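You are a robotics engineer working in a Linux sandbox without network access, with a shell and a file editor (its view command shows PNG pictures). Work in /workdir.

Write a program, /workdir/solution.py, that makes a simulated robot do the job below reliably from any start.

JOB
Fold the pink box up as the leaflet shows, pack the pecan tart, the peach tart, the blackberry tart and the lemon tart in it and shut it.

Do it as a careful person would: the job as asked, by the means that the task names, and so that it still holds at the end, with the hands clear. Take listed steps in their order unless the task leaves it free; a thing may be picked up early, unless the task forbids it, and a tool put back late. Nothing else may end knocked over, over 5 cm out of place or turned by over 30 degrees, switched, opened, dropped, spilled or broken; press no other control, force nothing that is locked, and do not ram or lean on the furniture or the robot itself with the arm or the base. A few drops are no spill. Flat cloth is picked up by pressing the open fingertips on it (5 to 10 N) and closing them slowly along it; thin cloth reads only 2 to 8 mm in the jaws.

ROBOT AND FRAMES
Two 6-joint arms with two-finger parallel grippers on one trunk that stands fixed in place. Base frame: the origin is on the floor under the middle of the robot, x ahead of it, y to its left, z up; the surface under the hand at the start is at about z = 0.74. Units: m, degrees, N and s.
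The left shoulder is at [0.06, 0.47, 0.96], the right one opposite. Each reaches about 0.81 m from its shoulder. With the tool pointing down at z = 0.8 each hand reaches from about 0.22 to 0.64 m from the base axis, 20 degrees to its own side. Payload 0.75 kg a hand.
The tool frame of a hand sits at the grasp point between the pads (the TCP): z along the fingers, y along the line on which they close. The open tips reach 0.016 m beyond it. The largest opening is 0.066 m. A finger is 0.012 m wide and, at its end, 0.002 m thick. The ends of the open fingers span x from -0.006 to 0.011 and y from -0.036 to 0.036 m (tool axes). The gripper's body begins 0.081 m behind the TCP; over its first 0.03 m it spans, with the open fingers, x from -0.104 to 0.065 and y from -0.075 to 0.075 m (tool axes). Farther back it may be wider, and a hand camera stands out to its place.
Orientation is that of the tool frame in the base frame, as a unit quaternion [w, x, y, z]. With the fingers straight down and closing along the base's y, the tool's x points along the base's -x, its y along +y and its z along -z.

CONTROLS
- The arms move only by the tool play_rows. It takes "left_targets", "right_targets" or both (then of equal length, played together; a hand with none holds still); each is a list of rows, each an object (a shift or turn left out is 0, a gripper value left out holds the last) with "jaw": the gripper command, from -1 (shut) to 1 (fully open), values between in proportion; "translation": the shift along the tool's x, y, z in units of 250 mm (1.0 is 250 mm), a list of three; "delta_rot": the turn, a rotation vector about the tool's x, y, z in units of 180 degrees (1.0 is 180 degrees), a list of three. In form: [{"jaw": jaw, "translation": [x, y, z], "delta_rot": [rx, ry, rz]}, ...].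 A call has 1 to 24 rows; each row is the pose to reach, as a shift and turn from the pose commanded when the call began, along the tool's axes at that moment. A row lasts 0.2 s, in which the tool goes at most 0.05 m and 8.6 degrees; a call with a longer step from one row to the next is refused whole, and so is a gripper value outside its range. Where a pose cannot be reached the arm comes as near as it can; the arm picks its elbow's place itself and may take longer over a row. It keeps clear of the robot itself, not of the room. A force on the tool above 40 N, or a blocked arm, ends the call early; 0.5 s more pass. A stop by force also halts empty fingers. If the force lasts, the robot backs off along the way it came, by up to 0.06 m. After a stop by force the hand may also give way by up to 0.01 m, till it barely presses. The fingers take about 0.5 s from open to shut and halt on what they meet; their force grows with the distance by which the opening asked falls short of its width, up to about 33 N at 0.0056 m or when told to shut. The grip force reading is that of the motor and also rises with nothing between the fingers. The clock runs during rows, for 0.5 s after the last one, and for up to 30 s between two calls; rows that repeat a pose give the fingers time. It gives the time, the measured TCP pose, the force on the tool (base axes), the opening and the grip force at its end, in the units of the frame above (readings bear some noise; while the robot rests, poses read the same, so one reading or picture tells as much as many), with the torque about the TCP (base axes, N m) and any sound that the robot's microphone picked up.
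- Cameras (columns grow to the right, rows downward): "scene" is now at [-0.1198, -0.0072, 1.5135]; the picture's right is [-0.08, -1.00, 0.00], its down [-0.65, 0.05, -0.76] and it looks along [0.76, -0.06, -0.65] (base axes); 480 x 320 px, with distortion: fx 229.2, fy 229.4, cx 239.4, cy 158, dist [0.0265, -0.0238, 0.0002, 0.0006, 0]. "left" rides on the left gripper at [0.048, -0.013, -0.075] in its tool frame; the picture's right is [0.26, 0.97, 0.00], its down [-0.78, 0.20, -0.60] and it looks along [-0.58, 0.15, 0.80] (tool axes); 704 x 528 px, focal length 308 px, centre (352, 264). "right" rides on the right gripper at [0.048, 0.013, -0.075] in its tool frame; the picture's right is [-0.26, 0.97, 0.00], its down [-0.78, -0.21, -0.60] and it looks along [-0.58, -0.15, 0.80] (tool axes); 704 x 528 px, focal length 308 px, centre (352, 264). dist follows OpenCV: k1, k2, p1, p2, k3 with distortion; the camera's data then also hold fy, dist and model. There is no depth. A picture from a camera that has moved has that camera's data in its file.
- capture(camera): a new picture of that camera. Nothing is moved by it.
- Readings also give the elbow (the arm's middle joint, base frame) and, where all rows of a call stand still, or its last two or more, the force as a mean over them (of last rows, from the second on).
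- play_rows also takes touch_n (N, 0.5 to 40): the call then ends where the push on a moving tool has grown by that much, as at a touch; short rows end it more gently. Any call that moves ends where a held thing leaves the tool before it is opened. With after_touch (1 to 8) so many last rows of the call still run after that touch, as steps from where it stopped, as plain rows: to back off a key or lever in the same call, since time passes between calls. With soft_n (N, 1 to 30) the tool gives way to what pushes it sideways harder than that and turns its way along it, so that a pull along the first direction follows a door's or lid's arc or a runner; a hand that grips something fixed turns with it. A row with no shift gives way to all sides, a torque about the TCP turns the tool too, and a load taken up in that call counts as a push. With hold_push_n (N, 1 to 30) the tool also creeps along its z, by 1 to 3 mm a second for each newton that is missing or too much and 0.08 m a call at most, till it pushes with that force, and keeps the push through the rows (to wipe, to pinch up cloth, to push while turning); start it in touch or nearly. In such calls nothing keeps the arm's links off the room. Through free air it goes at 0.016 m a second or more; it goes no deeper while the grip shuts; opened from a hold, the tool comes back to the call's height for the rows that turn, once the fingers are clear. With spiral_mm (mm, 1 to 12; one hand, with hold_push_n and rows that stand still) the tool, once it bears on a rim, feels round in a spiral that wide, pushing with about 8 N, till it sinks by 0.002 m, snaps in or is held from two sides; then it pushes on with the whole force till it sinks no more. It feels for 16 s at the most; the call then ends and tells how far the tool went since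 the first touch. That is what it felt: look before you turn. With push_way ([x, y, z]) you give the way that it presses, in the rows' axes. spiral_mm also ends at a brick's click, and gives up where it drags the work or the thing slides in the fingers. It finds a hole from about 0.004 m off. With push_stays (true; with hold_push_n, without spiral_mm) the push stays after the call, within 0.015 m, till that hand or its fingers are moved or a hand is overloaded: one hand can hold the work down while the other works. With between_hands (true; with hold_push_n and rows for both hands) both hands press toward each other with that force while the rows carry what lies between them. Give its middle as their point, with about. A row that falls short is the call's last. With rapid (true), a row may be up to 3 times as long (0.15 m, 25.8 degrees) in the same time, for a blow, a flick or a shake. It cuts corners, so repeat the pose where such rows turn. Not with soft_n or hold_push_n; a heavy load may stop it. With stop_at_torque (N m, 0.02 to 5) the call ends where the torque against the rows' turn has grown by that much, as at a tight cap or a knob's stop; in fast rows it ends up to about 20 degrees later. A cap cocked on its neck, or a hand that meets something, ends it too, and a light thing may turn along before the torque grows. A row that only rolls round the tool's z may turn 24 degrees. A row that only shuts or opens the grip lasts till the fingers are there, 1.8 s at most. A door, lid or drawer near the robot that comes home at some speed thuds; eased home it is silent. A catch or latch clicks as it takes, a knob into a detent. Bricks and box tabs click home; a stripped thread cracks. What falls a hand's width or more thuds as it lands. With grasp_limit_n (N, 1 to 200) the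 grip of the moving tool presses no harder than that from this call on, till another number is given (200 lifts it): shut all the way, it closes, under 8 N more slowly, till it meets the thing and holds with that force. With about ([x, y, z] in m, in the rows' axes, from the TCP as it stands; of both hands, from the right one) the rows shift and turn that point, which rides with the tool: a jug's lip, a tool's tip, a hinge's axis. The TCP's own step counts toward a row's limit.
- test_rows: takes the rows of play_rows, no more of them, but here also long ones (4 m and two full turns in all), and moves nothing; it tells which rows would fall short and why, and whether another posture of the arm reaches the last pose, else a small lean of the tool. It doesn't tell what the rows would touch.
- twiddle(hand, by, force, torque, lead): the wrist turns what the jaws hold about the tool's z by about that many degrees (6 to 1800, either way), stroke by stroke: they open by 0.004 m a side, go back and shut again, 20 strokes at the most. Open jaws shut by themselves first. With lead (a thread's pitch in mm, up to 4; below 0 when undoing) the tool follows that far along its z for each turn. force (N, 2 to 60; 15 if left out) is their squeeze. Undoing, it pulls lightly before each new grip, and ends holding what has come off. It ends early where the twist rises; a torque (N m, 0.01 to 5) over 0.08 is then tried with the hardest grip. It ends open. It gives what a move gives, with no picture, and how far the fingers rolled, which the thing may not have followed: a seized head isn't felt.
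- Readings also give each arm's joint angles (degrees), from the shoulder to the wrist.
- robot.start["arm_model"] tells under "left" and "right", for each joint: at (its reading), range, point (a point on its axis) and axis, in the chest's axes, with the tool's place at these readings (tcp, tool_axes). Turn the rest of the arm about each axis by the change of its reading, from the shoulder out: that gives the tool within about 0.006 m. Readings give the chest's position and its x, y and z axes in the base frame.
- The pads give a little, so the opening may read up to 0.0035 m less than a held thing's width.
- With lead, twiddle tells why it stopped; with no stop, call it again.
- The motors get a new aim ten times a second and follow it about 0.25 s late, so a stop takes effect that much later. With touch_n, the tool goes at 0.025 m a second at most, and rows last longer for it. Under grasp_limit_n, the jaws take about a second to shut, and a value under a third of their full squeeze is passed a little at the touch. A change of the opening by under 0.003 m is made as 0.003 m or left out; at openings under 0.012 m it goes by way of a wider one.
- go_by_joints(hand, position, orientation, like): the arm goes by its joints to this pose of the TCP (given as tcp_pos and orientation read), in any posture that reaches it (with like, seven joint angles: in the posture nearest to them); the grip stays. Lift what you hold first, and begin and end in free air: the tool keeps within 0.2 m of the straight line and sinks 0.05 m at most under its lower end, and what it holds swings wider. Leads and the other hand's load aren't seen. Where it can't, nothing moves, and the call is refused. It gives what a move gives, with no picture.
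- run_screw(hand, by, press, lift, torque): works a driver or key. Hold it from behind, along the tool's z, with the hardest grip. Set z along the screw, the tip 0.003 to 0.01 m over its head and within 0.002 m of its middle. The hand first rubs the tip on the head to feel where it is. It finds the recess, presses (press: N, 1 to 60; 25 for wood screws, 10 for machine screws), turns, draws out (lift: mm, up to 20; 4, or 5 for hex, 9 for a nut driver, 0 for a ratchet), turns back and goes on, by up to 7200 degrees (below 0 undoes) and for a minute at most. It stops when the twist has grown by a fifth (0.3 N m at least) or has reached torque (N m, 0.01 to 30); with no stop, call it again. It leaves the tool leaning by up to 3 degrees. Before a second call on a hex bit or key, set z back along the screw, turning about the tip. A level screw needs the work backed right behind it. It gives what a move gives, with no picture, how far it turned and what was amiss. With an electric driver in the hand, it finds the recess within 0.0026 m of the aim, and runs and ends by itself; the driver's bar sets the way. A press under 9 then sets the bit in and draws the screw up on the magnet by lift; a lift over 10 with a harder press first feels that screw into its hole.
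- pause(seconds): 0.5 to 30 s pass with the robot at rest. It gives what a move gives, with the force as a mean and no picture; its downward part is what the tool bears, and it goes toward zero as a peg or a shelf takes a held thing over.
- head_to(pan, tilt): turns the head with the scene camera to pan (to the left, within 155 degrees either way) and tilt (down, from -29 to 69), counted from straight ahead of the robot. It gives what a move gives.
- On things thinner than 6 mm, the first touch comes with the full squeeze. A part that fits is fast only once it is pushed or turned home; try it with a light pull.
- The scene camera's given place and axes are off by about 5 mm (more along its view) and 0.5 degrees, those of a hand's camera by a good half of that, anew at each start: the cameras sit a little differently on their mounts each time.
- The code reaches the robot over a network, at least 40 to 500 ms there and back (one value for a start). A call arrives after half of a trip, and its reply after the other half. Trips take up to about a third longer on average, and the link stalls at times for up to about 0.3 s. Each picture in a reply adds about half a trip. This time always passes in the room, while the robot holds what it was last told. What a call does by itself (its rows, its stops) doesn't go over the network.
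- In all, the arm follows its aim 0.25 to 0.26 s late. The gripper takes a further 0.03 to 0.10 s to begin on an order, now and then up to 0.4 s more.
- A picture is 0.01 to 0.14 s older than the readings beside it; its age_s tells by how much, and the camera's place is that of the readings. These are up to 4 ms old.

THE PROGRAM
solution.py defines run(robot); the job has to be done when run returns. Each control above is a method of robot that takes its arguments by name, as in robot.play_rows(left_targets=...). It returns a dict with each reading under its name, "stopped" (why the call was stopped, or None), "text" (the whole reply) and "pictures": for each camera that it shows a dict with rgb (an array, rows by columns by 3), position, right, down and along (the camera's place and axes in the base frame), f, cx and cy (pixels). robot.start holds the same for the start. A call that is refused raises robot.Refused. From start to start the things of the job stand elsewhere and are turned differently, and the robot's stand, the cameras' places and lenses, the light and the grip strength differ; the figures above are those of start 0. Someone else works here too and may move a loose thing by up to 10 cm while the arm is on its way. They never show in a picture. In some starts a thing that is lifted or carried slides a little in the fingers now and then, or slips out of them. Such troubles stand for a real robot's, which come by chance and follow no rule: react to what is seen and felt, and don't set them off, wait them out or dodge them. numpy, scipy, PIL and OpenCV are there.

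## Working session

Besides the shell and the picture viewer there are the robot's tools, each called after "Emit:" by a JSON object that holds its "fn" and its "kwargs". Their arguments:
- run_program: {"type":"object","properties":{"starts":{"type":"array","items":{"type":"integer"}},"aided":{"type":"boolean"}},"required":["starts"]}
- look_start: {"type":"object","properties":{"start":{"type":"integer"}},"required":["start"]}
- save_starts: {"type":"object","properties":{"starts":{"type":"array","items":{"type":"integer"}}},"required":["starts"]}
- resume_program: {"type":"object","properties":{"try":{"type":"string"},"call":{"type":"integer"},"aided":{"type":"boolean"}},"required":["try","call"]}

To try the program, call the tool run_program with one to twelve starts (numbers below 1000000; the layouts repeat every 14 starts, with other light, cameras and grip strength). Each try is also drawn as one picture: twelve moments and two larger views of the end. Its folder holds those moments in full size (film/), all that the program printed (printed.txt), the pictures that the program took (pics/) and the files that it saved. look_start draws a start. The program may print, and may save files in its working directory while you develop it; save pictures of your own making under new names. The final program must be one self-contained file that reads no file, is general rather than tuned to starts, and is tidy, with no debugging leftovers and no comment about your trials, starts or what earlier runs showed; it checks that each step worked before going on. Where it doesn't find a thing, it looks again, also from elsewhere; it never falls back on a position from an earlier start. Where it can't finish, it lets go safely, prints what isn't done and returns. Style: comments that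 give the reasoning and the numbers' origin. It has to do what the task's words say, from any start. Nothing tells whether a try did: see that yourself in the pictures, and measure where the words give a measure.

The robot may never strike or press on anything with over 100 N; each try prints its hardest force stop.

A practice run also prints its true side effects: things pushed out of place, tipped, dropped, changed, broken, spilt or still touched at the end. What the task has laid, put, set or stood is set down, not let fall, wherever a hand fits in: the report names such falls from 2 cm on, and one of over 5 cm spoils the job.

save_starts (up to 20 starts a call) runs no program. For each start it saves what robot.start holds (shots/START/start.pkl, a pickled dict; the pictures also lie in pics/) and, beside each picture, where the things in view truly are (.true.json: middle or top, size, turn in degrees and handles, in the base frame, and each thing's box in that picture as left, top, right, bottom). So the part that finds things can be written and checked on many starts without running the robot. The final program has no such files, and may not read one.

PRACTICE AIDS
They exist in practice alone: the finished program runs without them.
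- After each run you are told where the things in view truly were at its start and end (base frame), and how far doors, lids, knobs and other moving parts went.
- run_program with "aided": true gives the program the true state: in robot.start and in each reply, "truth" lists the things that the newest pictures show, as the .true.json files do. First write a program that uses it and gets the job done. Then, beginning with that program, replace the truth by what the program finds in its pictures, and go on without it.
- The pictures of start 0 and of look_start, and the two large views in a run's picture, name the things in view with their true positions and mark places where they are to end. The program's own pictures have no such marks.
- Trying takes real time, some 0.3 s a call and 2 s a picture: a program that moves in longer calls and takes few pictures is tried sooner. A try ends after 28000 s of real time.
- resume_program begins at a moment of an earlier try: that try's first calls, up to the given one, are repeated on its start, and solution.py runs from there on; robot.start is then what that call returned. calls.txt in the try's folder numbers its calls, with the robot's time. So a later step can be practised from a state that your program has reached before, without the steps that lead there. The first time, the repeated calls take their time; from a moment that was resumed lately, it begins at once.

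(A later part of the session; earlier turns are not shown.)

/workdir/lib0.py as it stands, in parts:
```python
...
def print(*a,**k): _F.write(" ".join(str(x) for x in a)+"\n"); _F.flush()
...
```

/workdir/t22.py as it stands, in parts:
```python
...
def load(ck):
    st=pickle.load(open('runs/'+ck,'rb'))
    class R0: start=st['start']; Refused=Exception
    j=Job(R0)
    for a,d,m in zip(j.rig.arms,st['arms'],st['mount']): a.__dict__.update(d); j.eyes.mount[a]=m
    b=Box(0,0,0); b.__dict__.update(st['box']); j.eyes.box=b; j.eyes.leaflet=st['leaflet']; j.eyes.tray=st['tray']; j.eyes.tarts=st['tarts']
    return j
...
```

```bash
cd /workdir; grep -n -B8 -A3 "sweep front ear+ 153" runs/087_start61/log.txt | cut -c1-200; grep -n -B6 -A6 "sweep front ear+ 153" runs/088_start34/log.txt | cut -c1-200; python3 - <<'E'
import pickle,glob
for d in sorted(glob.glob('/workdir/runs/089_*'))+['/workdir/runs/087_start61','/workdir/runs/088_start34']:
    try: st=pickle.load(open(d+'/ck_1.pkl','rb'))
    except Exception as e: print(e); continue
    k=['front ear+','front ear-','back ear+','back ear-','side+','side-']
    print(d[-11:],[(round(st['box']['angle'][n]),round(st['tb']['angle'][n])) for n in k])
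E
```

```text
65-#173 carried L e[-0.9  0.7 -0.2] F[-6  9  3] w1.8 (428.0 43.0 1.0) S+=85 S-=86 FE+=-8 FE-=-9 BE+=-8 BE-=-9
66-LOOK32  (428.2 39.7 0.6) S+=16 S-=87 sup 70/85 sd 1.2 1.1 | true (428.0 42.0 1.0) S+=85 S-=86
67-LOOK33  (428.4 41.5 0.4)  sup 45/47 sd  | true (428.0 42.0 1.0) 
68-#181 grip L e[0.2 0.1 0.3] F[-3  4  2] w1.8 (429.0 42.0 1.0) S+=85 S-=85 FE-=-9 BE+=-8 BE-=-9
69-#185 sweep front ear- 153 R e[ 4.1 -2.4 -0.6] F[-3 -6  2] w0.0 (430.0 43.0 1.0) S+=85 S-=85 FE+=-8 FE-=149 BE-=-9
70-LOOK34  (430.6 39.9 1.4) S-=86 FE-=84 sup 170/269 sd 0.4 0.5 | true (430.0 43.0 1.0) S-=85 FE-=84
71-LOOK35  (429.3 41.0 0.6)  sup 83/138 sd  | true (430.0 43.0 1.0) 
72-#195 grip L e[-0.3  0.8 -0.5] F[-9  6  3] w1.8 (430.0 43.0 1.0) S+=86 S-=85 FE+=-8 FE-=84 BE+=-8 BE-=-9
73:#199 sweep front ear+ 153 R e[ 5.1 -4.4  4.3] F[-7 -9  5] w0.0 (430.0 43.0 1.0) S+=87 S-=85 FE+=6 FE-=84 BE+=-8
74-LOOK36  (430.5 40.8 0.3) S+=88 FE+=5 sup 157/164 sd 0.5 1.0 | true (429.0 44.0 0.0) S+=87 FE+=6
75-#206 sweep front ear+ 165 R e[ 1.7 -3.1 -0.7] F[-9 -9  2] w0.0 (429.0 44.0 0.0) S+=87 S-=85 FE+=160 FE-=84 BE+=-8
76-LOOK37  (430.9 41.3 0.4) S+=88 FE+=90 sup 234/245 sd 0.4 0.3 | true (429.0 44.0 0.0) S+=87 FE+=90
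100-   anchor 224 right [ 3.8 -0.9  9.2]
101-#228 sweep front ear- 153 R e[ 3.2 -3.3 -1. ] F[-5 -6  2] w0.0 (433.0 39.0 1.0) S+=83 S-=85 FE+=-6 FE-=138 BE-=-9
102-LOOK54 FAILED (429.0 41.4 0.9) S-=86 FE-=78 sup 180/268 sd 0.4 0.5 | true (433.0 39.0 1.0) S-=85 FE-=78
103-LOOK55  (429.7 39.4 0.5) S-=86 FE-=78 sup 128/174 sd 0.5 0.5 | true (433.0 39.0 1.0) S-=85 FE-=78
104-LOOK56  (428.7 40.2 0.8)  sup 93/146 sd  | true (433.0 39.0 1.0) 
105-#240 grip L e[1.  0.4 1.1] F[ 6 -4 -1] w2.0 (434.0 39.0 1.0) S+=85 S-=85 FE+=-6 BE+=-6 BE-=-9
106:#244 sweep front ear+ 153 R e[ 4.4 -2.7  1.5] F[-8 -8  2] w0.0 (434.0 40.0 1.0) S+=86 S-=85 FE+=-4 FE-=78 BE+=-6
107-LOOK57 FAILED (429.2 42.1 -0.3) S+=35 FE+=86 sup 169/273 sd 1.3 1.4 | true (432.0 41.0 -1.0) S+=87 FE+=-4
108-LOOK58  (428.1 43.1 -1.1) S+=88 FE+=-4 sup 145/149 sd 0.4 0.6 | true (432.0 41.0 -1.0) S+=87 FE+=-4
109-#253 sweep front ear+ 165 R e[ 2.1 -2.4 -1.4] F[-9 -9  1] w0.0 (433.0 42.0 -1.0) S+=87 S-=85 FE+=163 FE-=78 BE+=-6
110-LOOK59  (428.8 43.3 -0.7) S+=89 FE+=93 sup 214/242 sd 0.4 0.3 | true (433.0 42.0 -1.0) S+=87 FE+=93
111-#257 DONE turn in the front ears  (436.0 40.0 1.0) S+=84 S-=85 FE+=93 FE-=78 BE+=-6
112-CK 2 call 257 t 630.8
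089_start32 [(-12, -11), (-10, 0), (-11, -11), (-9, 0), (86, 86), (82, 82)]
089_start62 [(-3, -3), (-1, -1), (-4, -4), (-9, -1), (85, 83), (83, 82)]
089_start64 [(0, 0), (0, 0), (1, 0), (0, 0), (82, 81), (83, 83)]
089_start66 [(-8, -8), (-6, 0), (-8, -8), (0, 0), (84, 83), (83, 82)]
089_start68 [(-7, -7), (-6, -1), (-7, -7), (-1, -1), (82, 83), (82, 81)]
089_start69 [(-4, -4), (-1, -1), (-4, -4), (-9, -1), (84, 82), (82, 82)]
089_start71 [(-12, -13), (0, 0), (-12, -13), (0, 0), (86, 85), (82, 80)]
089_start73 [(-9, -8), (0, 0), (-8, -8), (0, 0), (84, 83), (84, 84)]
089_start74 [(-8, -7), (0, 0), (-7, -7), (0, 0), (85, 84), (83, 82)]
089_start77 [(-8, -7), (-10, 0), (-7, -7), (-9, 0), (83, 83), (82, 81)]
089_start81 [(-7, -6), (-10, -1), (-6, -6), (-10, -1), (85, 83), (83, 83)]
089_start84 [(-7, -6), (-7, -6), (-6, -6), (-6, -6), (83, 82), (83, 83)]
087_start61 [(-8, -8), (-10, -9), (-8, -8), (-10, -9), (87, 85), (86, 85)]
088_start34 [(-5, -6), (-10, -9), (-6, -6), (-9, -9), (84, 83), (85, 85)]
```

```bash
cd /workdir && ls && cat mk.sh && cat fin.py && wc -l p*.py && diff old/v089/p6_steps.py p6_steps.py
```

```text
L.py
__pycache__
cal.pkl
dbg
dbgv.py
dev1.py
dev2.py
dry.py
e1.py
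e2.py
e3.py
e4.py
fin.py
kin0.py
klib.py
lg.sh
lib0.py
mk.sh
mont.py
off.py
ol.py
old
p0_head.py
p1_core.py
p3_box.py
p4_vis.py
p4b_scene.py
p4c_tarts.py
p5_eyes.py
p6_steps.py
p7_run.py
pics
pl.py
rect.py
runs
sc.py
shots
sm.sh
solution.py
start0
t1.py
t10.py
t11.py
t12.py
t13.py
t14.py
t15.py
t16.py
t17.py
t18.py
t19.py
t2.py
t20.py
t21.py
t22.py
t3.py
t4.py
t5.py
t6.py
t7.py
t8.py
t9.py
t9b.py
vis0.py
cat p1_core.py p3_box.py p4_vis.py p4b_scene.py p4c_tarts.py p5_eyes.py p6_steps.py dbgv.py dev2.py $1 > solution.py; python3 -m py_compile solution.py
# builds the final solution.py: the parts without their development lines
import re,ast
s=''.join(open(f).read() for f in 'p0_head.py p1_core.py p3_box.py p4_vis.py p4b_scene.py p4c_tarts.py p5_eyes.py p6_steps.py p7_run.py'.split())
s=re.sub(r'\n    def note\(self, \*words\):\n        pass\n','',s)
s=''.join(l for l in s.splitlines(True) if 'self.note(' not in l and 'DBG' not in l)
open('solution.py','w').write(s)
t=ast.parse(s); compile(s,'solution.py','exec')
L=s.splitlines()
print(len(L),'lines; long:',[i+1 for i,l in enumerate(L) if len(l)>120],'trailing:',[i+1 for i,l in enumerate(L) if l!=l.rstrip()])
used={n.id for n in ast.walk(t) if isinstance(n,ast.Name) and isinstance(n.ctx,ast.Load)}|{n.attr for n in ast.walk(t) if isinstance(n,ast.Attribute) and isinstance(n.ctx,ast.Load)}
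defs={n.name for n in ast.walk(t) if isinstance(n,(ast.FunctionDef,ast.ClassDef))}|{n.attr for n in ast.walk(t) if isinstance(n,ast.Attribute) and isinstance(n.ctx,ast.Store)}
defs|={n.id for st in t.body if isinstance(st,ast.Assign) for n in ast.walk(st) if isinstance(n,ast.Name) and isinstance(n.ctx,ast.Store)}
print('unused:',defs-used-{'__init__','run'})
for f in ast.walk(t):
    if isinstance(f,ast.FunctionDef):
        ld={n.id for n in ast.walk(f) if isinstance(n,ast.Name) and isinstance(n.ctx,ast.Load)}
        st={n.id for n in ast.walk(f) if isinstance(n,ast.Name) and isinstance(n.ctx,ast.Store)}|{a.arg for a in f.args.args}
        if st-ld-{'_','self'}: print('  unused local in',f.name,st-ld-{'_','self'})
     9 p0_head.py
   435 p1_core.py
   106 p3_box.py
   334 p4_vis.py
   112 p4b_scene.py
    61 p4c_tarts.py
   266 p5_eyes.py
   820 p6_steps.py
    14 p7_run.py
    18 pl.py
  2175 total
434c434,435
<         self.hold_side(holder, "side+", 91)
---
>         first, second = sorted(SIDES, key=self.box.angle.get)
>         self.hold_side(holder, first, 91)
460c461
<         self.hold_side(holder, "side-", 91, 0.055, held=True)       # far back, clear of the worker's rail
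---
>         self.hold_side(holder, second, 91, 0.055, held=True)        # far back, clear of the worker's rail
472,473c473,474
<         for swing in (5, 8, 11):
<             for lean, push in ((swing, 0), (-swing, 8)):
---
>         for swing in (5, 8, 11, 8, 11):
>             for lean, push in ((swing, 0), (-swing, 8), (0, 8)):
476a478,479
>             if swing == 11 and not rig.clicks:
>                 self.press_top(holder, worker)
479,481d481
<         upright = way(twist, -72, 15, 0, 12, -8 * Z)
<         rig.move(worker, Way(upright.p, upright.R, 0, upright.push), turn_step=3)
<         self.note("upright", worker)
486a487,510
> 
>     def press_top(self, arm, other):
>         """Presses on the wall top beside the other hand, which holds the front wall."""
>         rig, box = self.rig, self.box
>         self.let_go(arm)
>         y = (rig.where(other)[0] - box.point(0, 0, 0)) @ box.axes @ Y
>         options = []
>         for x, heading, lean, roll in product((-0.06, 0.06), range(-60, 61, 15), range(20, 51, 5), range(0, 360, 45)):
>             R, p = leaning(turn(Z, heading) @ box.axes @ Y, lean, roll), box.point(x, y, 0.057)
>             q = arm.ik(p, R)
>             if q is not None:
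>                 options.append((0.2 * lean + 3 * abs(q - arm.q).sum(), arm, [(p + 0.04 * Z, R), (p, R)], (p, R)))
>         p, R = rig.choose(options, other.outline(other.q), things=np.zeros((0, 3)))
>         rig.travel(arm, p + 0.04 * Z, R, 0)
>         rig.move(other, Way(width=0.016), Way(push=0 * Z))
>         rig.move(arm, Way(p + 0.01 * Z), Way())
>         rig.settle(arm)
>         self.note("over top %s %s" % (np.round(box.axes.T @ (p - box.point(0, 0, 0)), 3), np.round(R[:, 2], 2)), arm)
>         for push in (8, 15, 20, 25):
>             rig.move(arm, Way(p), Way(push=-push * Z), *[Way()] * 5, step=0.003)
>             self.note("pressed %d" % push, arm)
>         rig.move(other, Way(width=0), *[Way()] * 4)
>         self.note("resqueezed", other)
>         rig.move(arm, Way(push=0 * Z), Way(p + 0.04 * Z))
```

```bash
cd /workdir && cat old/v089/p6_steps.py
```

```text
# ---------------------------------------------------------------- folding

# At this tilt the outer fingertip grazes the table when the inner one is on the 3 mm card.
LEVEL = -2.4
SIDES, WINGS = ["side+", "side-"], ["wing+", "wing-"]
# Places for the floor's middle: where the left hand reaches all flaps, where both hands reach the
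# box, and where the right hand reaches into all of it.
ONE_HAND, TWO_HANDS, PACKING = (0.43, 0.21), (0.43, 0.04), (0.42, -0.04)
RELEASE = 0.058                                # an opening that clears a tart's rim by 3.5 mm a side
GRIPPED = 0.034                                # jaws on a tart's cup read 41 to 45 mm
RAISED = 40                                    # from here on a pad slides on a flap's edge
RAKE_TILT = 28                                 # so far the hand can rock with the opposite flap upright
UPRIGHT = 86                                   # a side wall whose ears swing clear of the floor


# The stroke for the front wall: the inner fingertip's y and z (mm, box axes), the hand's lean
# toward the front (degrees) and the jaws' span (mm). It scoops up the inner wall's edge, goes
# round the front wall's crease and ends with the inner wall level over the box.
FRONT_UP = [(-205, 40, 30, 0), (-200, 5, 30, 0), (-185, 5, 30, 0), (-183, 16, 30, 0),
            (-179, 26, 30, 0), (-171, 36, 30, 0), (-158, 47, 30, 0), (-142, 61, 30, 0), (-124, 75, 30, 20),
            (-103, 83, 30, 45), (-81, 86, 30, 66), (-60, 83, 30, 66), (-43, 77, 30, 66), (-38, 67, 25, 66),
            (-37, 58, 20, 66), (-37, 52, 15, 64)]
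# Then round the inner wall's crease, 41 mm from it, while the outer finger backs the front wall.
FRONT_DOWN = [(-34, 53, 10, 49), (-35, 43, 3, 48), (-38, 35, 0, 45), (-42, 28, -2, 41), (-47, 22, -4, 36),
              (-53, 17, -5, 30), (-57, 12, -5, 26)]
# The fingertip's y, z and lean for shutting. As a stop for the box the hand leans out of the flap's
# way. Then, with its far side upright, it pushes the flap in. It goes level, since a push from above
# would only lower the lid, and 10 mm over the wall, since the flap presses it down by 5.
TUCK = [(-83, 42, 50), (-115, 60, 50), (-115, 64, 25), (-70, 64, 25)]


def set_angle(most):
    """Where a crease comes to rest after being bent to most degrees."""
    return max(0.6 * (most - 10), 0)


def bend_for(rest):
    return rest / 0.6 + 10


def leaning(way, lean, roll):
    """A hand whose body leans by lean degrees toward way; at roll 0 its fingers close along way."""
    return hand_axes(-sin(lean) * way - cos(lean) * Z, way) @ turn(Z, roll)


def against(point, normal, R, depth=0.0):
    """Where the tip is when the last depth of the shut fingers touches the plane through point."""
    return point - normal * (finger_points(0, (0, depth)) @ R.T @ normal).min()


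def backed(pose, distance):
    return pose[0] - distance * pose[1][:, 2], pose[1]


class Job:
    def __init__(self, robot):
        self.rig = Rig(robot)
        self.eyes = Eyes(self.rig)
        self.left, self.right = self.rig.arms

    @property
    def box(self):
        return self.eyes.box

    def expect(self, angles):
        self.eyes.box = self.box.folded(angles)

    def plan(self, arms, path, other=None, things=None):
        """Picks arm, camera side and lean about the closing line for the poses path(twist)."""
        options = []
        for rank, arm in enumerate(arms):
            for flip in (0, 180):
                for lean in range(-30, 31, 5):
                    twist = turn(Z, flip) @ turn(Y, lean)
                    poses = path(twist)
                    q = arm.ik(*poses[0])
                    if q is not None:
                        cost = 0.2 * abs(lean) + 3 * rank + 0.3 * abs(q[5] - arm.q[5])
                        options.append((cost, arm, poses, (arm, twist)))
        return self.rig.choose(options, other and other.outline(other.q), things)

    def pressed(self, name, share=1.0):
        """The box when a finger beside this flap has taken it that share of the way down to the table.

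        Once the back wall is creased the lid stands off the table. Pressed down, it makes the
        light box rear up behind it, which does no harm.
        """
        return self.box.folded({crease: (1 - share) * self.box.angle[crease] for crease in ("back wall", "lid")
                                if name not in SIDES})

    def pin(self, name, offset, share=1.0):
        """Where the inner fingertip stands so that the outer one clears the flap's edge by 4.5 mm."""
        middle, out, along, up = self.pressed(name, share).crease(name)
        inset = min(OPENING - 0.0045 - self.box.edge(name)[0], reach_of(name) + 0.003 - 0.006 * (name in SIDES))
        # A wing's straight edge lies 16 mm nearer to the lid's end than its crease's middle.
        offset += 0.016 * (name in WINGS) * np.sign(along @ self.box.axes @ Y)
        return middle + offset * along + CARD / 2 * up - inset * out, out, inset

    @staticmethod
    def rocked(pin, out, twist, tilt, span, lift=0.0):
        """The pose with the inner fingertip on pin, and the outer one raised by rocking over it."""
        R = hand_axes(sin(tilt) * out - cos(tilt) * Z, out) @ twist
        corner = TIP_HALF * abs(R[2, 0])       # a hand that leans stands on a corner of its tip
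        return pin + span / 2 * (cos(tilt) * out + sin(tilt) * Z) + (lift + corner) * Z, R

    def plan_rock(self, arms, name, offset, tilts):
        """Arm and twist for rocking beside a flap by the first of the tilts that there is room for."""
        pin, out, _ = self.pin(name, offset)
        for tilt in tilts:
            envelope = ((-3, OPENING, 0.07), (-3, OPENING), (tilt / 2, 0.055), (tilt, 0.05), (tilt, 0.035))
            with suppress(Trouble):
                return *self.plan(arms, lambda twist: [self.rocked(pin, out, twist, *step) for step in envelope],
                                  things=self.eyes.things(self.pressed(name))), tilt
        raise Trouble("no way to reach the %s" % name)

    def straddle(self, arms, name, offset, tilts):
        """Brings the open hand over a flap and measures the flap from there; returns the plan for rocking."""
        creases = [name]
        for _ in range(4):
            # Folding shifts the box by some millimetres each time.
            if name in SIDES and np.hypot(self.box.x - ONE_HAND[0], self.box.y - ONE_HAND[1]) > 0.04:
                self.drag(self.left, *ONE_HAND)
            elif name not in SIDES:
                self.carry(*TWO_HANDS, within=0.04)
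            pin, out, _ = self.pin(name, offset)
            arm, twist, tilt = self.plan_rock(arms, name, offset, tilts)
            self.rig.park(self.rig.other(arm))
            self.rig.travel(arm, *self.rocked(self.pin(name, offset, 0)[0], out, twist, -3, OPENING, 0.065), OPENING)
            if not self.eyes.glance(arm, creases):
                # A flap that stands upright shows edge-on from here, so it is measured from aside.
                self.eyes.look(arm, creases)
                creases = []
            elif np.linalg.norm(self.pin(name, offset)[0] - pin) < 0.025:
                return arm, twist, tilt
        raise Trouble("the %s keeps moving away" % name)

    def touch_down(self, arm, twist, name, offset, tilt, press, squeeze):
        """Pins the card to the table beside a flap's crease; returns the way back up."""
        rig, out = self.rig, self.pin(name, offset)[1]
        stages = [(0, 0.055), (0, 0.006)] + [(share, 0.006) for share in (0.25, 0.5, 0.75, 1) if name not in SIDES]
        ways = [Way(*self.rocked(self.pin(name, offset, share)[0], out, twist, tilt, OPENING, lift))
                for share, lift in stages]
        rig.move(arm, *ways, grasp_limit_n=squeeze)
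        rig.settle(arm)
        rig.move(arm, Way(ways[-1].p - 0.006 * Z), Way(), Way(push=-press * Z), step=0.003)
        return ways[::-1]

    def pinch(self, arm, twist, most, name, offset):
        """Raises a flap that lies flat, or nearly so.

        The inner fingertip presses the card down beside the crease, and the outer pad squeezes the
        flap's edge and takes it up by friction as the hand rocks over the inner tip.
        """
        rig = self.rig
        pin, out, inset = self.pin(name, offset)
        length, rise = np.linalg.norm(self.box.edge(name)), self.box.edge(name)[1]
        # The inner tip slides under about 0.6 of the press. So the squeeze is light, and the arm
        # adds to it on the outer pad's side. A raised flap needs less, as the squeeze lifts it too.
        flat = rise < 0.006
        squeeze, push = 9 if flat else 7, -19 * Z - 1.5 * out
        retreat = self.touch_down(arm, twist, name, offset, LEVEL if flat else 0, 19, squeeze)
        # Once the edge slides on the pad, shutting jaws fold the flap right over. The lid's flap
        # must not go past 118 degrees, which it reaches at an opening of 25 mm.
        narrowest = 0.025 if name == "flap" else 0
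        least = 0.75 * (inset + length) if flat else max(0.5 * length, narrowest + 0.002)
        reached, tilt = 0, 0
        # Rock slowly at first: the outer tip can slide up to the edge only once the table
        # bears little of it, and must be there before it has risen by the card's thickness.
        rig.move(arm, *[Way(*self.rocked(pin, out, twist, lead, OPENING - 0.0045), narrowest, push)
                        for lead in np.r_[[LEVEL] * 5, np.linspace(LEVEL, 0, 12)] * flat])
        self.note("pinch", arm)
        for goal in np.linspace(0, most, 5)[1:]:
            span = rig.gap(arm)
            if span < least:                   # the edge has slid on the pad, or off it
                break
            # Rock about the inner tip where it now is.
            pin = pin + out * (out @ (rig.where(arm)[0] - pin) - span / 2 * cos(tilt))
            # Rocking can add to the press, and at a reading of 40 N the robot stops.
            push = push + max(rig.force(arm) - 24, 0) * Z
            # Half of the press's part along the tilted jaws adds to the squeeze.
            rig.move(arm, *[Way(*self.rocked(pin, out, twist, lead, span - 0.0002 * (lead - tilt)), push=push)
                            for lead in np.linspace(tilt, goal, 5)[1:]],
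                     grasp_limit_n=float(max(2, squeeze - 19 / 2 * sin(tilt))))
            self.note("t%d" % goal, arm)
            tilt, reached = goal, np.degrees(np.arcsin(rise / length)) + 1.2 * tilt
        # A crease takes its set slowly. Then the hand rocks back, still pinning the card, as the jaws open.
        span = rig.gap(arm)
        pin = pin + out * (out @ (rig.where(arm)[0] - pin) - span / 2 * cos(tilt))
        push = min(push[2] + max(rig.force(arm) - 12, 11), -3) * Z
        rig.move(arm, *[Way()] * (6 if reached > 30 and span > least else 0), Way(push=push), Way())
        if not flat:
            reached = tilt + np.degrees(np.arccos(np.clip((span - inset * cos(tilt)) / length, -0.5, 1)))
        spans = np.linspace(span, OPENING, 8)
        rig.move(arm, *[Way(*self.rocked(pin, out, twist, lead, width), width)
                        for lead, width in zip(np.linspace(tilt, 5, 8)[1:], spans[1:])],
                 Way(push=0 * Z), *retreat)
        self.expect({name: max(self.box.angle[name], set_angle(reached))})

    def rake(self, arm, twist, name, most, press):
        """Bends a raised flap over to most degrees, or as far toward that as the jaws' span allows.

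        The inner fingertip pins the card, and the outer one goes over the crease on an arc: high
        enough for a good lever, and well below the flap's edge.
        """
        rig = self.rig
        pin, out, inset = self.pin(name, 0)
        length = reach_of(name)
        # Tilt buys lever, until the gripper's rail nears the opposite side wall or wing.
        things = self.eyes.things(self.pressed(name))
        limit = max([RAKE_TILT] + [tilt for tilt in (32, 36, 40) if rig.margin(
            arm, [self.rocked(pin, out, twist, tilt, span) for span in (0.02, 0.045)], things=things) > 11])
        ways = []
        for fold in np.r_[np.arange(30, most, 8.0), most] - 3:     # the card's thickness adds 3 degrees
            radius = min(length - 0.014, np.sqrt(OPENING ** 2 - (inset * sin(fold)) ** 2) - inset * cos(fold),
                         inset * sin(limit) / max(sin(fold - limit), 0.1))
            tip = vec(inset + radius * cos(fold), radius * sin(fold))
            tilt, span = np.degrees(np.arctan2(tip[1], tip[0])), min(np.linalg.norm(tip), OPENING)
            # The flap's edge must stay 2 mm short of the inner pad.
            if inset * cos(tilt) + length * cos(fold + 3 - tilt) < 0.002:
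                break
            ways.append(Way(*self.rocked(pin, out, twist, tilt, span), span))
            reached = fold + 3
        retreat = self.touch_down(arm, twist, name, 0, 0, press, 200)
        rig.move(arm, Way(push=-press * Z - 2 * out), *ways, *[Way()] * 10, step=0.002, turn_step=2.5)
        self.note("most %d inset %d limit %d" % (reached, inset * 1000, limit), arm)
        # The jaws act sooner than the arm does, so only a slow stroke keeps the inner tip in place.
        rig.move(arm, Way(push=-8 * Z), *ways[::-1], step=0.002)
        rig.move(arm, Way(*self.rocked(pin, out, twist, 0, OPENING), OPENING, 0 * Z), *retreat)
        self.expect({name: max(self.box.angle[name], set_angle(reached))})
        if reached > 140:
            # From 135 degrees on, a side's ears bear on the card beside it and bend back.
            self.expect(dict.fromkeys(carried_by(name)[1:], -10.0))

    def prise(self, arms, name):
        """Creases a flap that lies on the table until it stays up far enough to be raked."""
        if self.box.angle[name] > RAISED + 5:
            return
        for offset in (0, 0.015, -0.015) * 4:
            plan = self.straddle(arms, name, offset, (42, 35, RAKE_TILT))
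            if self.box.angle[name] > RAISED:
                return
            try:
                self.pinch(*plan, name, offset)
            except Stopped:
                self.let_go(plan[0])
        raise Trouble("the %s doesn't come up" % name)

    def stand_up(self, arms, name, goal):
        """Bends a raised flap over until it stays within 5 degrees of goal."""
        extra, press = 0, 17
        for _ in range(6):
            arm, twist, _ = self.straddle(arms, name, 0, [RAKE_TILT])
            before = self.box.angle[name]
            try:
                self.rake(arm, twist, name, min(bend_for(goal) + extra, 175), press)
            except Stopped:
                self.let_go(arm)
                press = max(press - 4, 9)
                continue
            self.eyes.look(arm, [name])
            if self.box.angle[name] > goal - 5:
                return
            if before > goal - 25:
                extra += (goal - self.box.angle[name]) / 0.6
        raise Trouble("the %s doesn't stay up" % name)

    # -- moving the box

    def approach(self, arm, pose, width, within=0.005):
< truncated lines 272-496 >
... pivot), T @ R) for T in turns]
            # The hand starts out leaning to the front, with its smaller camera toward the lid.
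            if R[:, 0] @ back > 0:
                cost = 0.3 * abs(np.degrees(np.arcsin(R[:, 2] @ back)) - 35) + 100 * abs(offset)
                options.append((cost, arm, [backed(poses[0], 0.06), *poses], poses))
        poses = rig.choose(options)
        rig.park(rig.other(arm))
        self.grip(arm, poses[0])
        rig.move(arm, *[Way(*pose, push=-4 * Z) for pose in poses[1:]], *[Way()] * 10, turn_step=3)
        self.note("tipped", arm)
        rig.move(arm, *[Way(*pose) for pose in poses[::-1]], turn_step=3)
        self.let_go(arm)
        # The lid's weight takes the back wall some 8 degrees below its set.
        self.expect({"back wall": set_angle(most) - 8})
        self.eyes.look(arm, ["back wall", "lid"])

    # -- packing

    def quarter(self, centre):
        """Which quarter of the box a tart fills properly; None if it is elsewhere."""
        local = ((centre - self.box.point(0, 0.002, 0)) @ self.box.axes)[:2]
        # Nearer to the middle it would crowd the others, and farther out a wing would cut into it.
        return tuple(np.sign(local)) if 0.024 < abs(local).min() and abs(local).max() < 0.04 else None

    def tart_options(self, arm, centre, leans, width, things):
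        """Ways to hold a tart at centre, 13 mm over its foot, with the fingers clear of the things."""
        options = []
        for heading, lean in product(range(0, 360, 15), leans):
            R = turn(Z, heading) @ hand_axes(-Z, Y) @ turn(Y, lean)
            p = centre - 0.0055 * Z + 0.005 * R[:, 2]
            q, room = arm.ik(p, R), hand_room(things, p, R, width) / MM
            if q is not None and room > 1:
                options.append((2 * max(9 - room, 0) + 0.3 * abs(q[5]), arm, [(p + 0.07 * Z, R), (p, R)], (p, R, lean)))
        return options

    def plan_tart(self, arm, centre):
        """How to take a tart, and how to set it into a free quarter of the box."""
        rig, eyes = self.rig, self.eyes
        things = rig.things()
        things = things[(np.linalg.norm(things - centre, axis=1) > 0.028)]
        others = [other for _, other in eyes.tarts if other is not centre]
        slots = [self.box.point(sx * spread, 0.002 + sy * spread, CRUST - TABLE - 0.001)
                 for sx, sy, spread in product((-1, 1), (-1, 1), (0.030, 0.033))
                 if (sx, sy) not in map(self.quarter, others)]
        slots = [slot for slot in slots if all(np.linalg.norm(slot - other) > 0.055 for other in others)]
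        width = RELEASE if abs((centre - self.box.point(0, 0, 0)) @ self.box.axes).max() < 0.08 else OPENING
        takes = [(cost + 0.25 * abs(way[2]), *rest, way)
                 for cost, *rest, way in self.tart_options(arm, centre, range(-45, 46, 5), width, things)]
        for side in (takes, [t for t in takes if t[3][2] > 0], [t for t in takes if t[3][2] < 0]):
            with suppress(Trouble):
                take = rig.choose(side)
                # The tart can swivel between the pads, so the hand may lean a little otherwise at the end.
                puts = [(cost + 0.3 * abs(way[2] - take[2]), *rest, way) for slot in slots for cost, *rest, way
                        in self.tart_options(arm, slot, take[2] + np.arange(-15, 16, 5), RELEASE, things)]
                return take[:2], rig.choose(puts)[:2], width
        raise Trouble("no way to get a tart into the box")

    def move_tart(self, arm, centre):
        rig, eyes = self.rig, self.eyes
        (p, R), put, width = self.plan_tart(arm, centre)
        rig.travel(arm, p + 0.07 * Z, R, width)
        # Someone may move it until the last moment, so look again twice on the way down.
        for lift in (0.07, 0.026):
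            rig.move(arm, Way(p + lift * Z), Way())
            seen = [new for _, new in eyes.spot_tarts(arm, centre, 0.07) if np.linalg.norm(new - centre) < 0.008]
            if not seen:
                rig.move(arm, Way(p + 0.07 * Z))
                return
            p, centre = p + seen[0] - centre, seen[0]
        rig.settle(arm)
        rig.move(arm, Way(p), Way(), step=0.012)
        # 4 N holds a tart's weight ten times over, and dents come at 7 N.
        rig.move(arm, Way(width=0), *[Way()] * 5, grasp_limit_n=4)
        self.note("took", arm)
        eyes.tarts = [tart for tart in eyes.tarts if tart[1] is not centre]
        lead = R.T @ (rig.where(arm)[0] - p)
        # The tart keeps its place between the pads, wherever the hand came to rest.
        p, R = put[0] + put[1] @ (lead * [1, 0, 1]), put[1]
        for _ in range(3):
            with suppress(Stopped):
                if rig.gap(arm) > GRIPPED:
                    rig.move(arm, Way(vec(*arm.pose()[0][:2], p[2] + 0.06)), step=0.012, carrying=True)
                    rig.travel(arm, p + 0.06 * Z, R, height=0.068, carrying=True)
                    self.note("over", arm)
                if rig.gap(arm) > GRIPPED:
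                    rig.move(arm, Way(p + 0.026 * Z), Way(), step=0.012, carrying=True)
                    rig.settle(arm, carrying=True)
                    rig.move(arm, Way(p), Way(), step=0.006, carrying=True)
                    self.note("put", arm)
                break
        # The cup tapers, so the jaws open past its rim before they rise.
        rig.move(arm, Way(width=RELEASE), *[Way()] * 3, Way(arm.pose()[0] + 0.06 * Z), step=0.012)

    def pack(self):
        """Sets the tarts into the box in the order asked, each in a quarter of its own."""
        eyes, arm, tray = self.eyes, self.right, self.eyes.tray[0]
        self.rig.park(self.left)
        # A tart that was moved or has slipped is looked for on the sheet, on its way, and round about.
        between = (tray + self.box.point(0, 0, 0)) / 2
        places = [tray, between, *(spot + 0.12 * way for spot in (between, tray) for way in (X, -X)), tray - 0.13 * Y]
        for _ in range(14):
            eyes.look(arm)
            eyes.spot_tarts(arm, self.box.point(0, 0, 0), 0.06)
            if len({self.quarter(centre) for _, centre in eyes.tarts} - {None}) == len(TARTS):
                return
            for place in places:
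                if len(eyes.tarts) < len(TARTS):
                    eyes.search_tarts(arm, place)
            loose = [tart for tart in eyes.tarts if self.quarter(tart[1]) is None]
            if not loose:
                raise Trouble("a tart is nowhere to be seen")
            self.move_tart(arm, min(loose, key=lambda tart: TARTS.index(tart[0]))[1])
        raise Trouble("the tarts don't stay where they are set")

    # -- shutting

    def on_lid(self, R, wall, lid):
        """Where the shut fingers bear on the lid's outside, 50 mm from its end, at these angles."""
        back = self.box.axes @ Y
        F, t = self.box.folded({"back wall": wall, "lid": lid}).frames()["lid"]
        end = t + F @ vec(0, PANELS["lid"][1][:, 1].max(), -CARD / 2)
        # While the lid lies flatter than the fingers' upper side, its end rests on that side.
        slope = max(wall + lid, 67)
        down = min(0.052, end[2] - TABLE - 0.01)                   # the fingertips stay off the table
        return against(end - down * (cos(slope) * back + sin(slope) * Z), sin(slope) * back - cos(slope) * Z, R)

    def is_shut(self):
        """A wing or a flap that had stayed outside would hold the lid 15 degrees open or more."""
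        return self.box.angle["back wall"] > 82 and self.box.angle["back wall"] + self.box.angle["lid"] > 175

    def shut(self):
        """The left hand pushes the lid over, while the right one backs the box and then tucks the flap in.

        Nothing latches the lid. It is held by the flap, which springs out against the inner wall.
        """
        rig, pusher, tucker = self.rig, self.left, self.right
        rig.park(tucker)
        self.eyes.look(pusher, ["back wall", "lid"])
        if self.is_shut():
            return
        box, back = self.box, self.box.axes @ Y

        def tucker_poses(twist):
            poses = [(self.box.point(0, y * MM, z * MM), leaning(-back, lean, 0) @ twist) for y, z, lean in TUCK]
            return [(against(p, -back, R) + TIP_HALF * abs(R[2, 0]) * Z, R) for p, R in poses]

        twist = self.plan([tucker], tucker_poses)[1]
        # The back wall has the longer lever, so it comes up first, as the wings need to pass the ears.
        angles = [(wall, max(wall - 30, 0) / 8) for wall in np.linspace(min(box.angle["back wall"], 30) - 6, 90, 8)]
        angles += [(90, lid) for lid in (20, 30, 40, 50, 60, 70, 79, 90)]
        options = []
        for lean, roll in product((42, 38, 34), (90, 270)):
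            R = leaning(back, lean, roll)
            poses = [(self.on_lid(R, *pair), R) for pair in angles]
            if R[2, 0] > 0:                    # the smaller camera faces the lid
                options.append((42 - lean, pusher, poses, poses))
        *swing, ajar, home = rig.choose(options, things=np.zeros((0, 3)))

        rig.travel(pusher, swing[0][0] + 0.07 * back + 0.03 * Z, swing[0][1], 0)
        # Each hand goes by its own camera, and the two differ by some millimetres.
        self.approach(tucker, tucker_poses(twist)[1], 0, within=0.012)
        stop, aside, ready, tuck = tucker_poses(twist)
        rig.move(tucker, Way(stop[0] - 0.004 * back), Way())
        rig.settle(tucker)
        rig.move(tucker, Way(*stop), Way())
        self.eyes.lid_loose = True
        rig.move(pusher, Way(swing[0][0] + 0.02 * back), *[Way(*pose) for pose in swing], Way(), step=0.008)
        self.note("swung", pusher)
        rig.move(tucker, Way(*aside))
        for lift in (0, 0.004, 0.008):
            rig.move(tucker, Way(ready[0] + lift * Z, ready[1], push=0 * Z), Way())
            rig.move(tucker, Way(tuck[0] + lift * Z, push=2 * back), Way(), Way(), step=0.004)
            self.note("tucked", tucker)
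            tucked = (rig.where(tucker)[0] - tuck[0]) @ back > -0.005
            if tucked:
                rig.move(pusher, Way(*ajar), Way(), step=0.006)
                self.note("ajar", pusher)
                break
        rig.move(tucker, Way(push=0 * Z), Way(*backed(ready, 0.01)), Way(*backed(ready, 0.06)))
        if tucked:
            rig.move(pusher, Way(*home, push=-2 * Z), Way(push=-back - 7 * Z), *[Way()] * 5, step=0.006)
            self.note("home", pusher)
        # The finger leaves the way it came, so that a lid that springs up follows it gently.
        rig.move(pusher, Way(push=0 * Z), *[Way(*pose) for pose in swing[:4:-1]], Way(*backed(swing[5], 0.04)))
        self.expect({"back wall": 89, "lid": 92, "flap": 88, "back ear+": 90, "back ear-": 90})
        rig.park(pusher)
        self.eyes.look(tucker, distances=(0.28,) * 4)
        if not self.is_shut():
            raise Trouble("the lid doesn't stay shut")

    # -- the steps of the job; each goes by what was last measured, so it can be taken again

    def get_bearings(self):
        for arm in self.rig.arms:
            self.rig.anchor(arm)
        self.eyes.find_things()
        self.eyes.calibrate()

    def raise_sides(self):
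        arms = [self.left]
        for name in SIDES:
            self.prise(arms, name)
        for name in SIDES:
            if self.box.angle[name] < 81:
                self.stand_up(arms, name, 86)

    def turn_in_front_ears(self):
        self.carry(*TWO_HANDS)
        for sign in "-+":
            if self.box.angle["front ear" + sign] < 78:
                self.rig.park(self.right)
                self.hold_side(self.left, "side" + sign)
                self.turn_in_ear(self.right, "front ear" + sign, 86)
                self.let_go(self.left)

    def lock_front(self):
        self.turn_in_front_ears()
        self.roll_front(self.right, self.left)

    def turn_in_back_ears(self):
        for sign in "+-":
            if self.box.angle["back ear" + sign] < 80:
                self.turn_in_ear(self.left, "back ear" + sign, 88)
        self.let_go(self.right)

    def raise_back(self):
        self.carry(*TWO_HANDS)
        self.tip_back(self.left, 88)

    def fold_lid_flaps(self):
        arms = [self.left]
        for name in WINGS:
            self.prise(arms, name)
        for _ in range(4):
            # A wing finds its way past the side wall only from 85 degrees on. The flap is
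            # left well short of square, so that it will press on the inner wall.
            for name in WINGS:
                if self.box.angle[name] < 87:
                    self.stand_up(arms, name, 92)
            self.prise(arms, "flap")
            if self.box.angle["flap"] < 58:
                self.stand_up(arms, "flap", 65)
            self.eyes.look(self.left, WINGS)
            if min(self.box.angle[name] for name in WINGS) >= 87:
                return
        raise Trouble("the wings don't stay up")

    def prop_lid(self):
        """Leaves the lid standing off the table, so that a finger can get behind it."""
        if self.box.angle["back wall"] < 18:
            self.carry(*TWO_HANDS)
            self.tip_back(self.left, 70)
        self.rig.park(self.left)
        self.eyes.tarts = []
        self.eyes.search_tarts(self.right, self.eyes.tray[0])
        self.carry(*PACKING)

    def recover(self):
        """Frees both hands, and measures the box afresh."""
        self.withdraw()
        if self.eyes.slack[self.left] is FINE_SLACK:
            self.eyes.review(self.left)

    def withdraw(self):
        for arm in self.rig.arms:
            with suppress(Trouble):
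                if arm.pose()[0][2] < TABLE + 0.12:
                    self.let_go(arm)
        for arm in self.rig.arms:
            with suppress(Trouble):
                self.rig.park(arm)

    def attempt(self, step):
        """Takes a step up to four times. A box that has only shifted counts as a fifth of a failure."""
        patience, lost = 20, False
        while True:
            try:
                if lost:
                    self.recover()
                return step()
            except Trouble as trouble:
                lost = not isinstance(trouble, Moved)
                patience -= 5 if lost else 1
                self.note(trouble)
                if patience <= 0:
                    raise

    def steps(self):
        return [("find the things", self.get_bearings),
                ("raise the sides", self.raise_sides),
                ("turn in the front ears", self.turn_in_front_ears),
                ("lock the front wall", self.lock_front),
                ("turn in the back ears", self.turn_in_back_ears),
                ("raise the back wall", self.raise_back),
                ("fold the lid's wings and flap", self.fold_lid_flaps),
                ("set the box ready for packing", self.prop_lid),
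                ("pack the tarts", self.pack),
                ("shut the lid", self.shut)]

    def note(self, *words):
        pass
```

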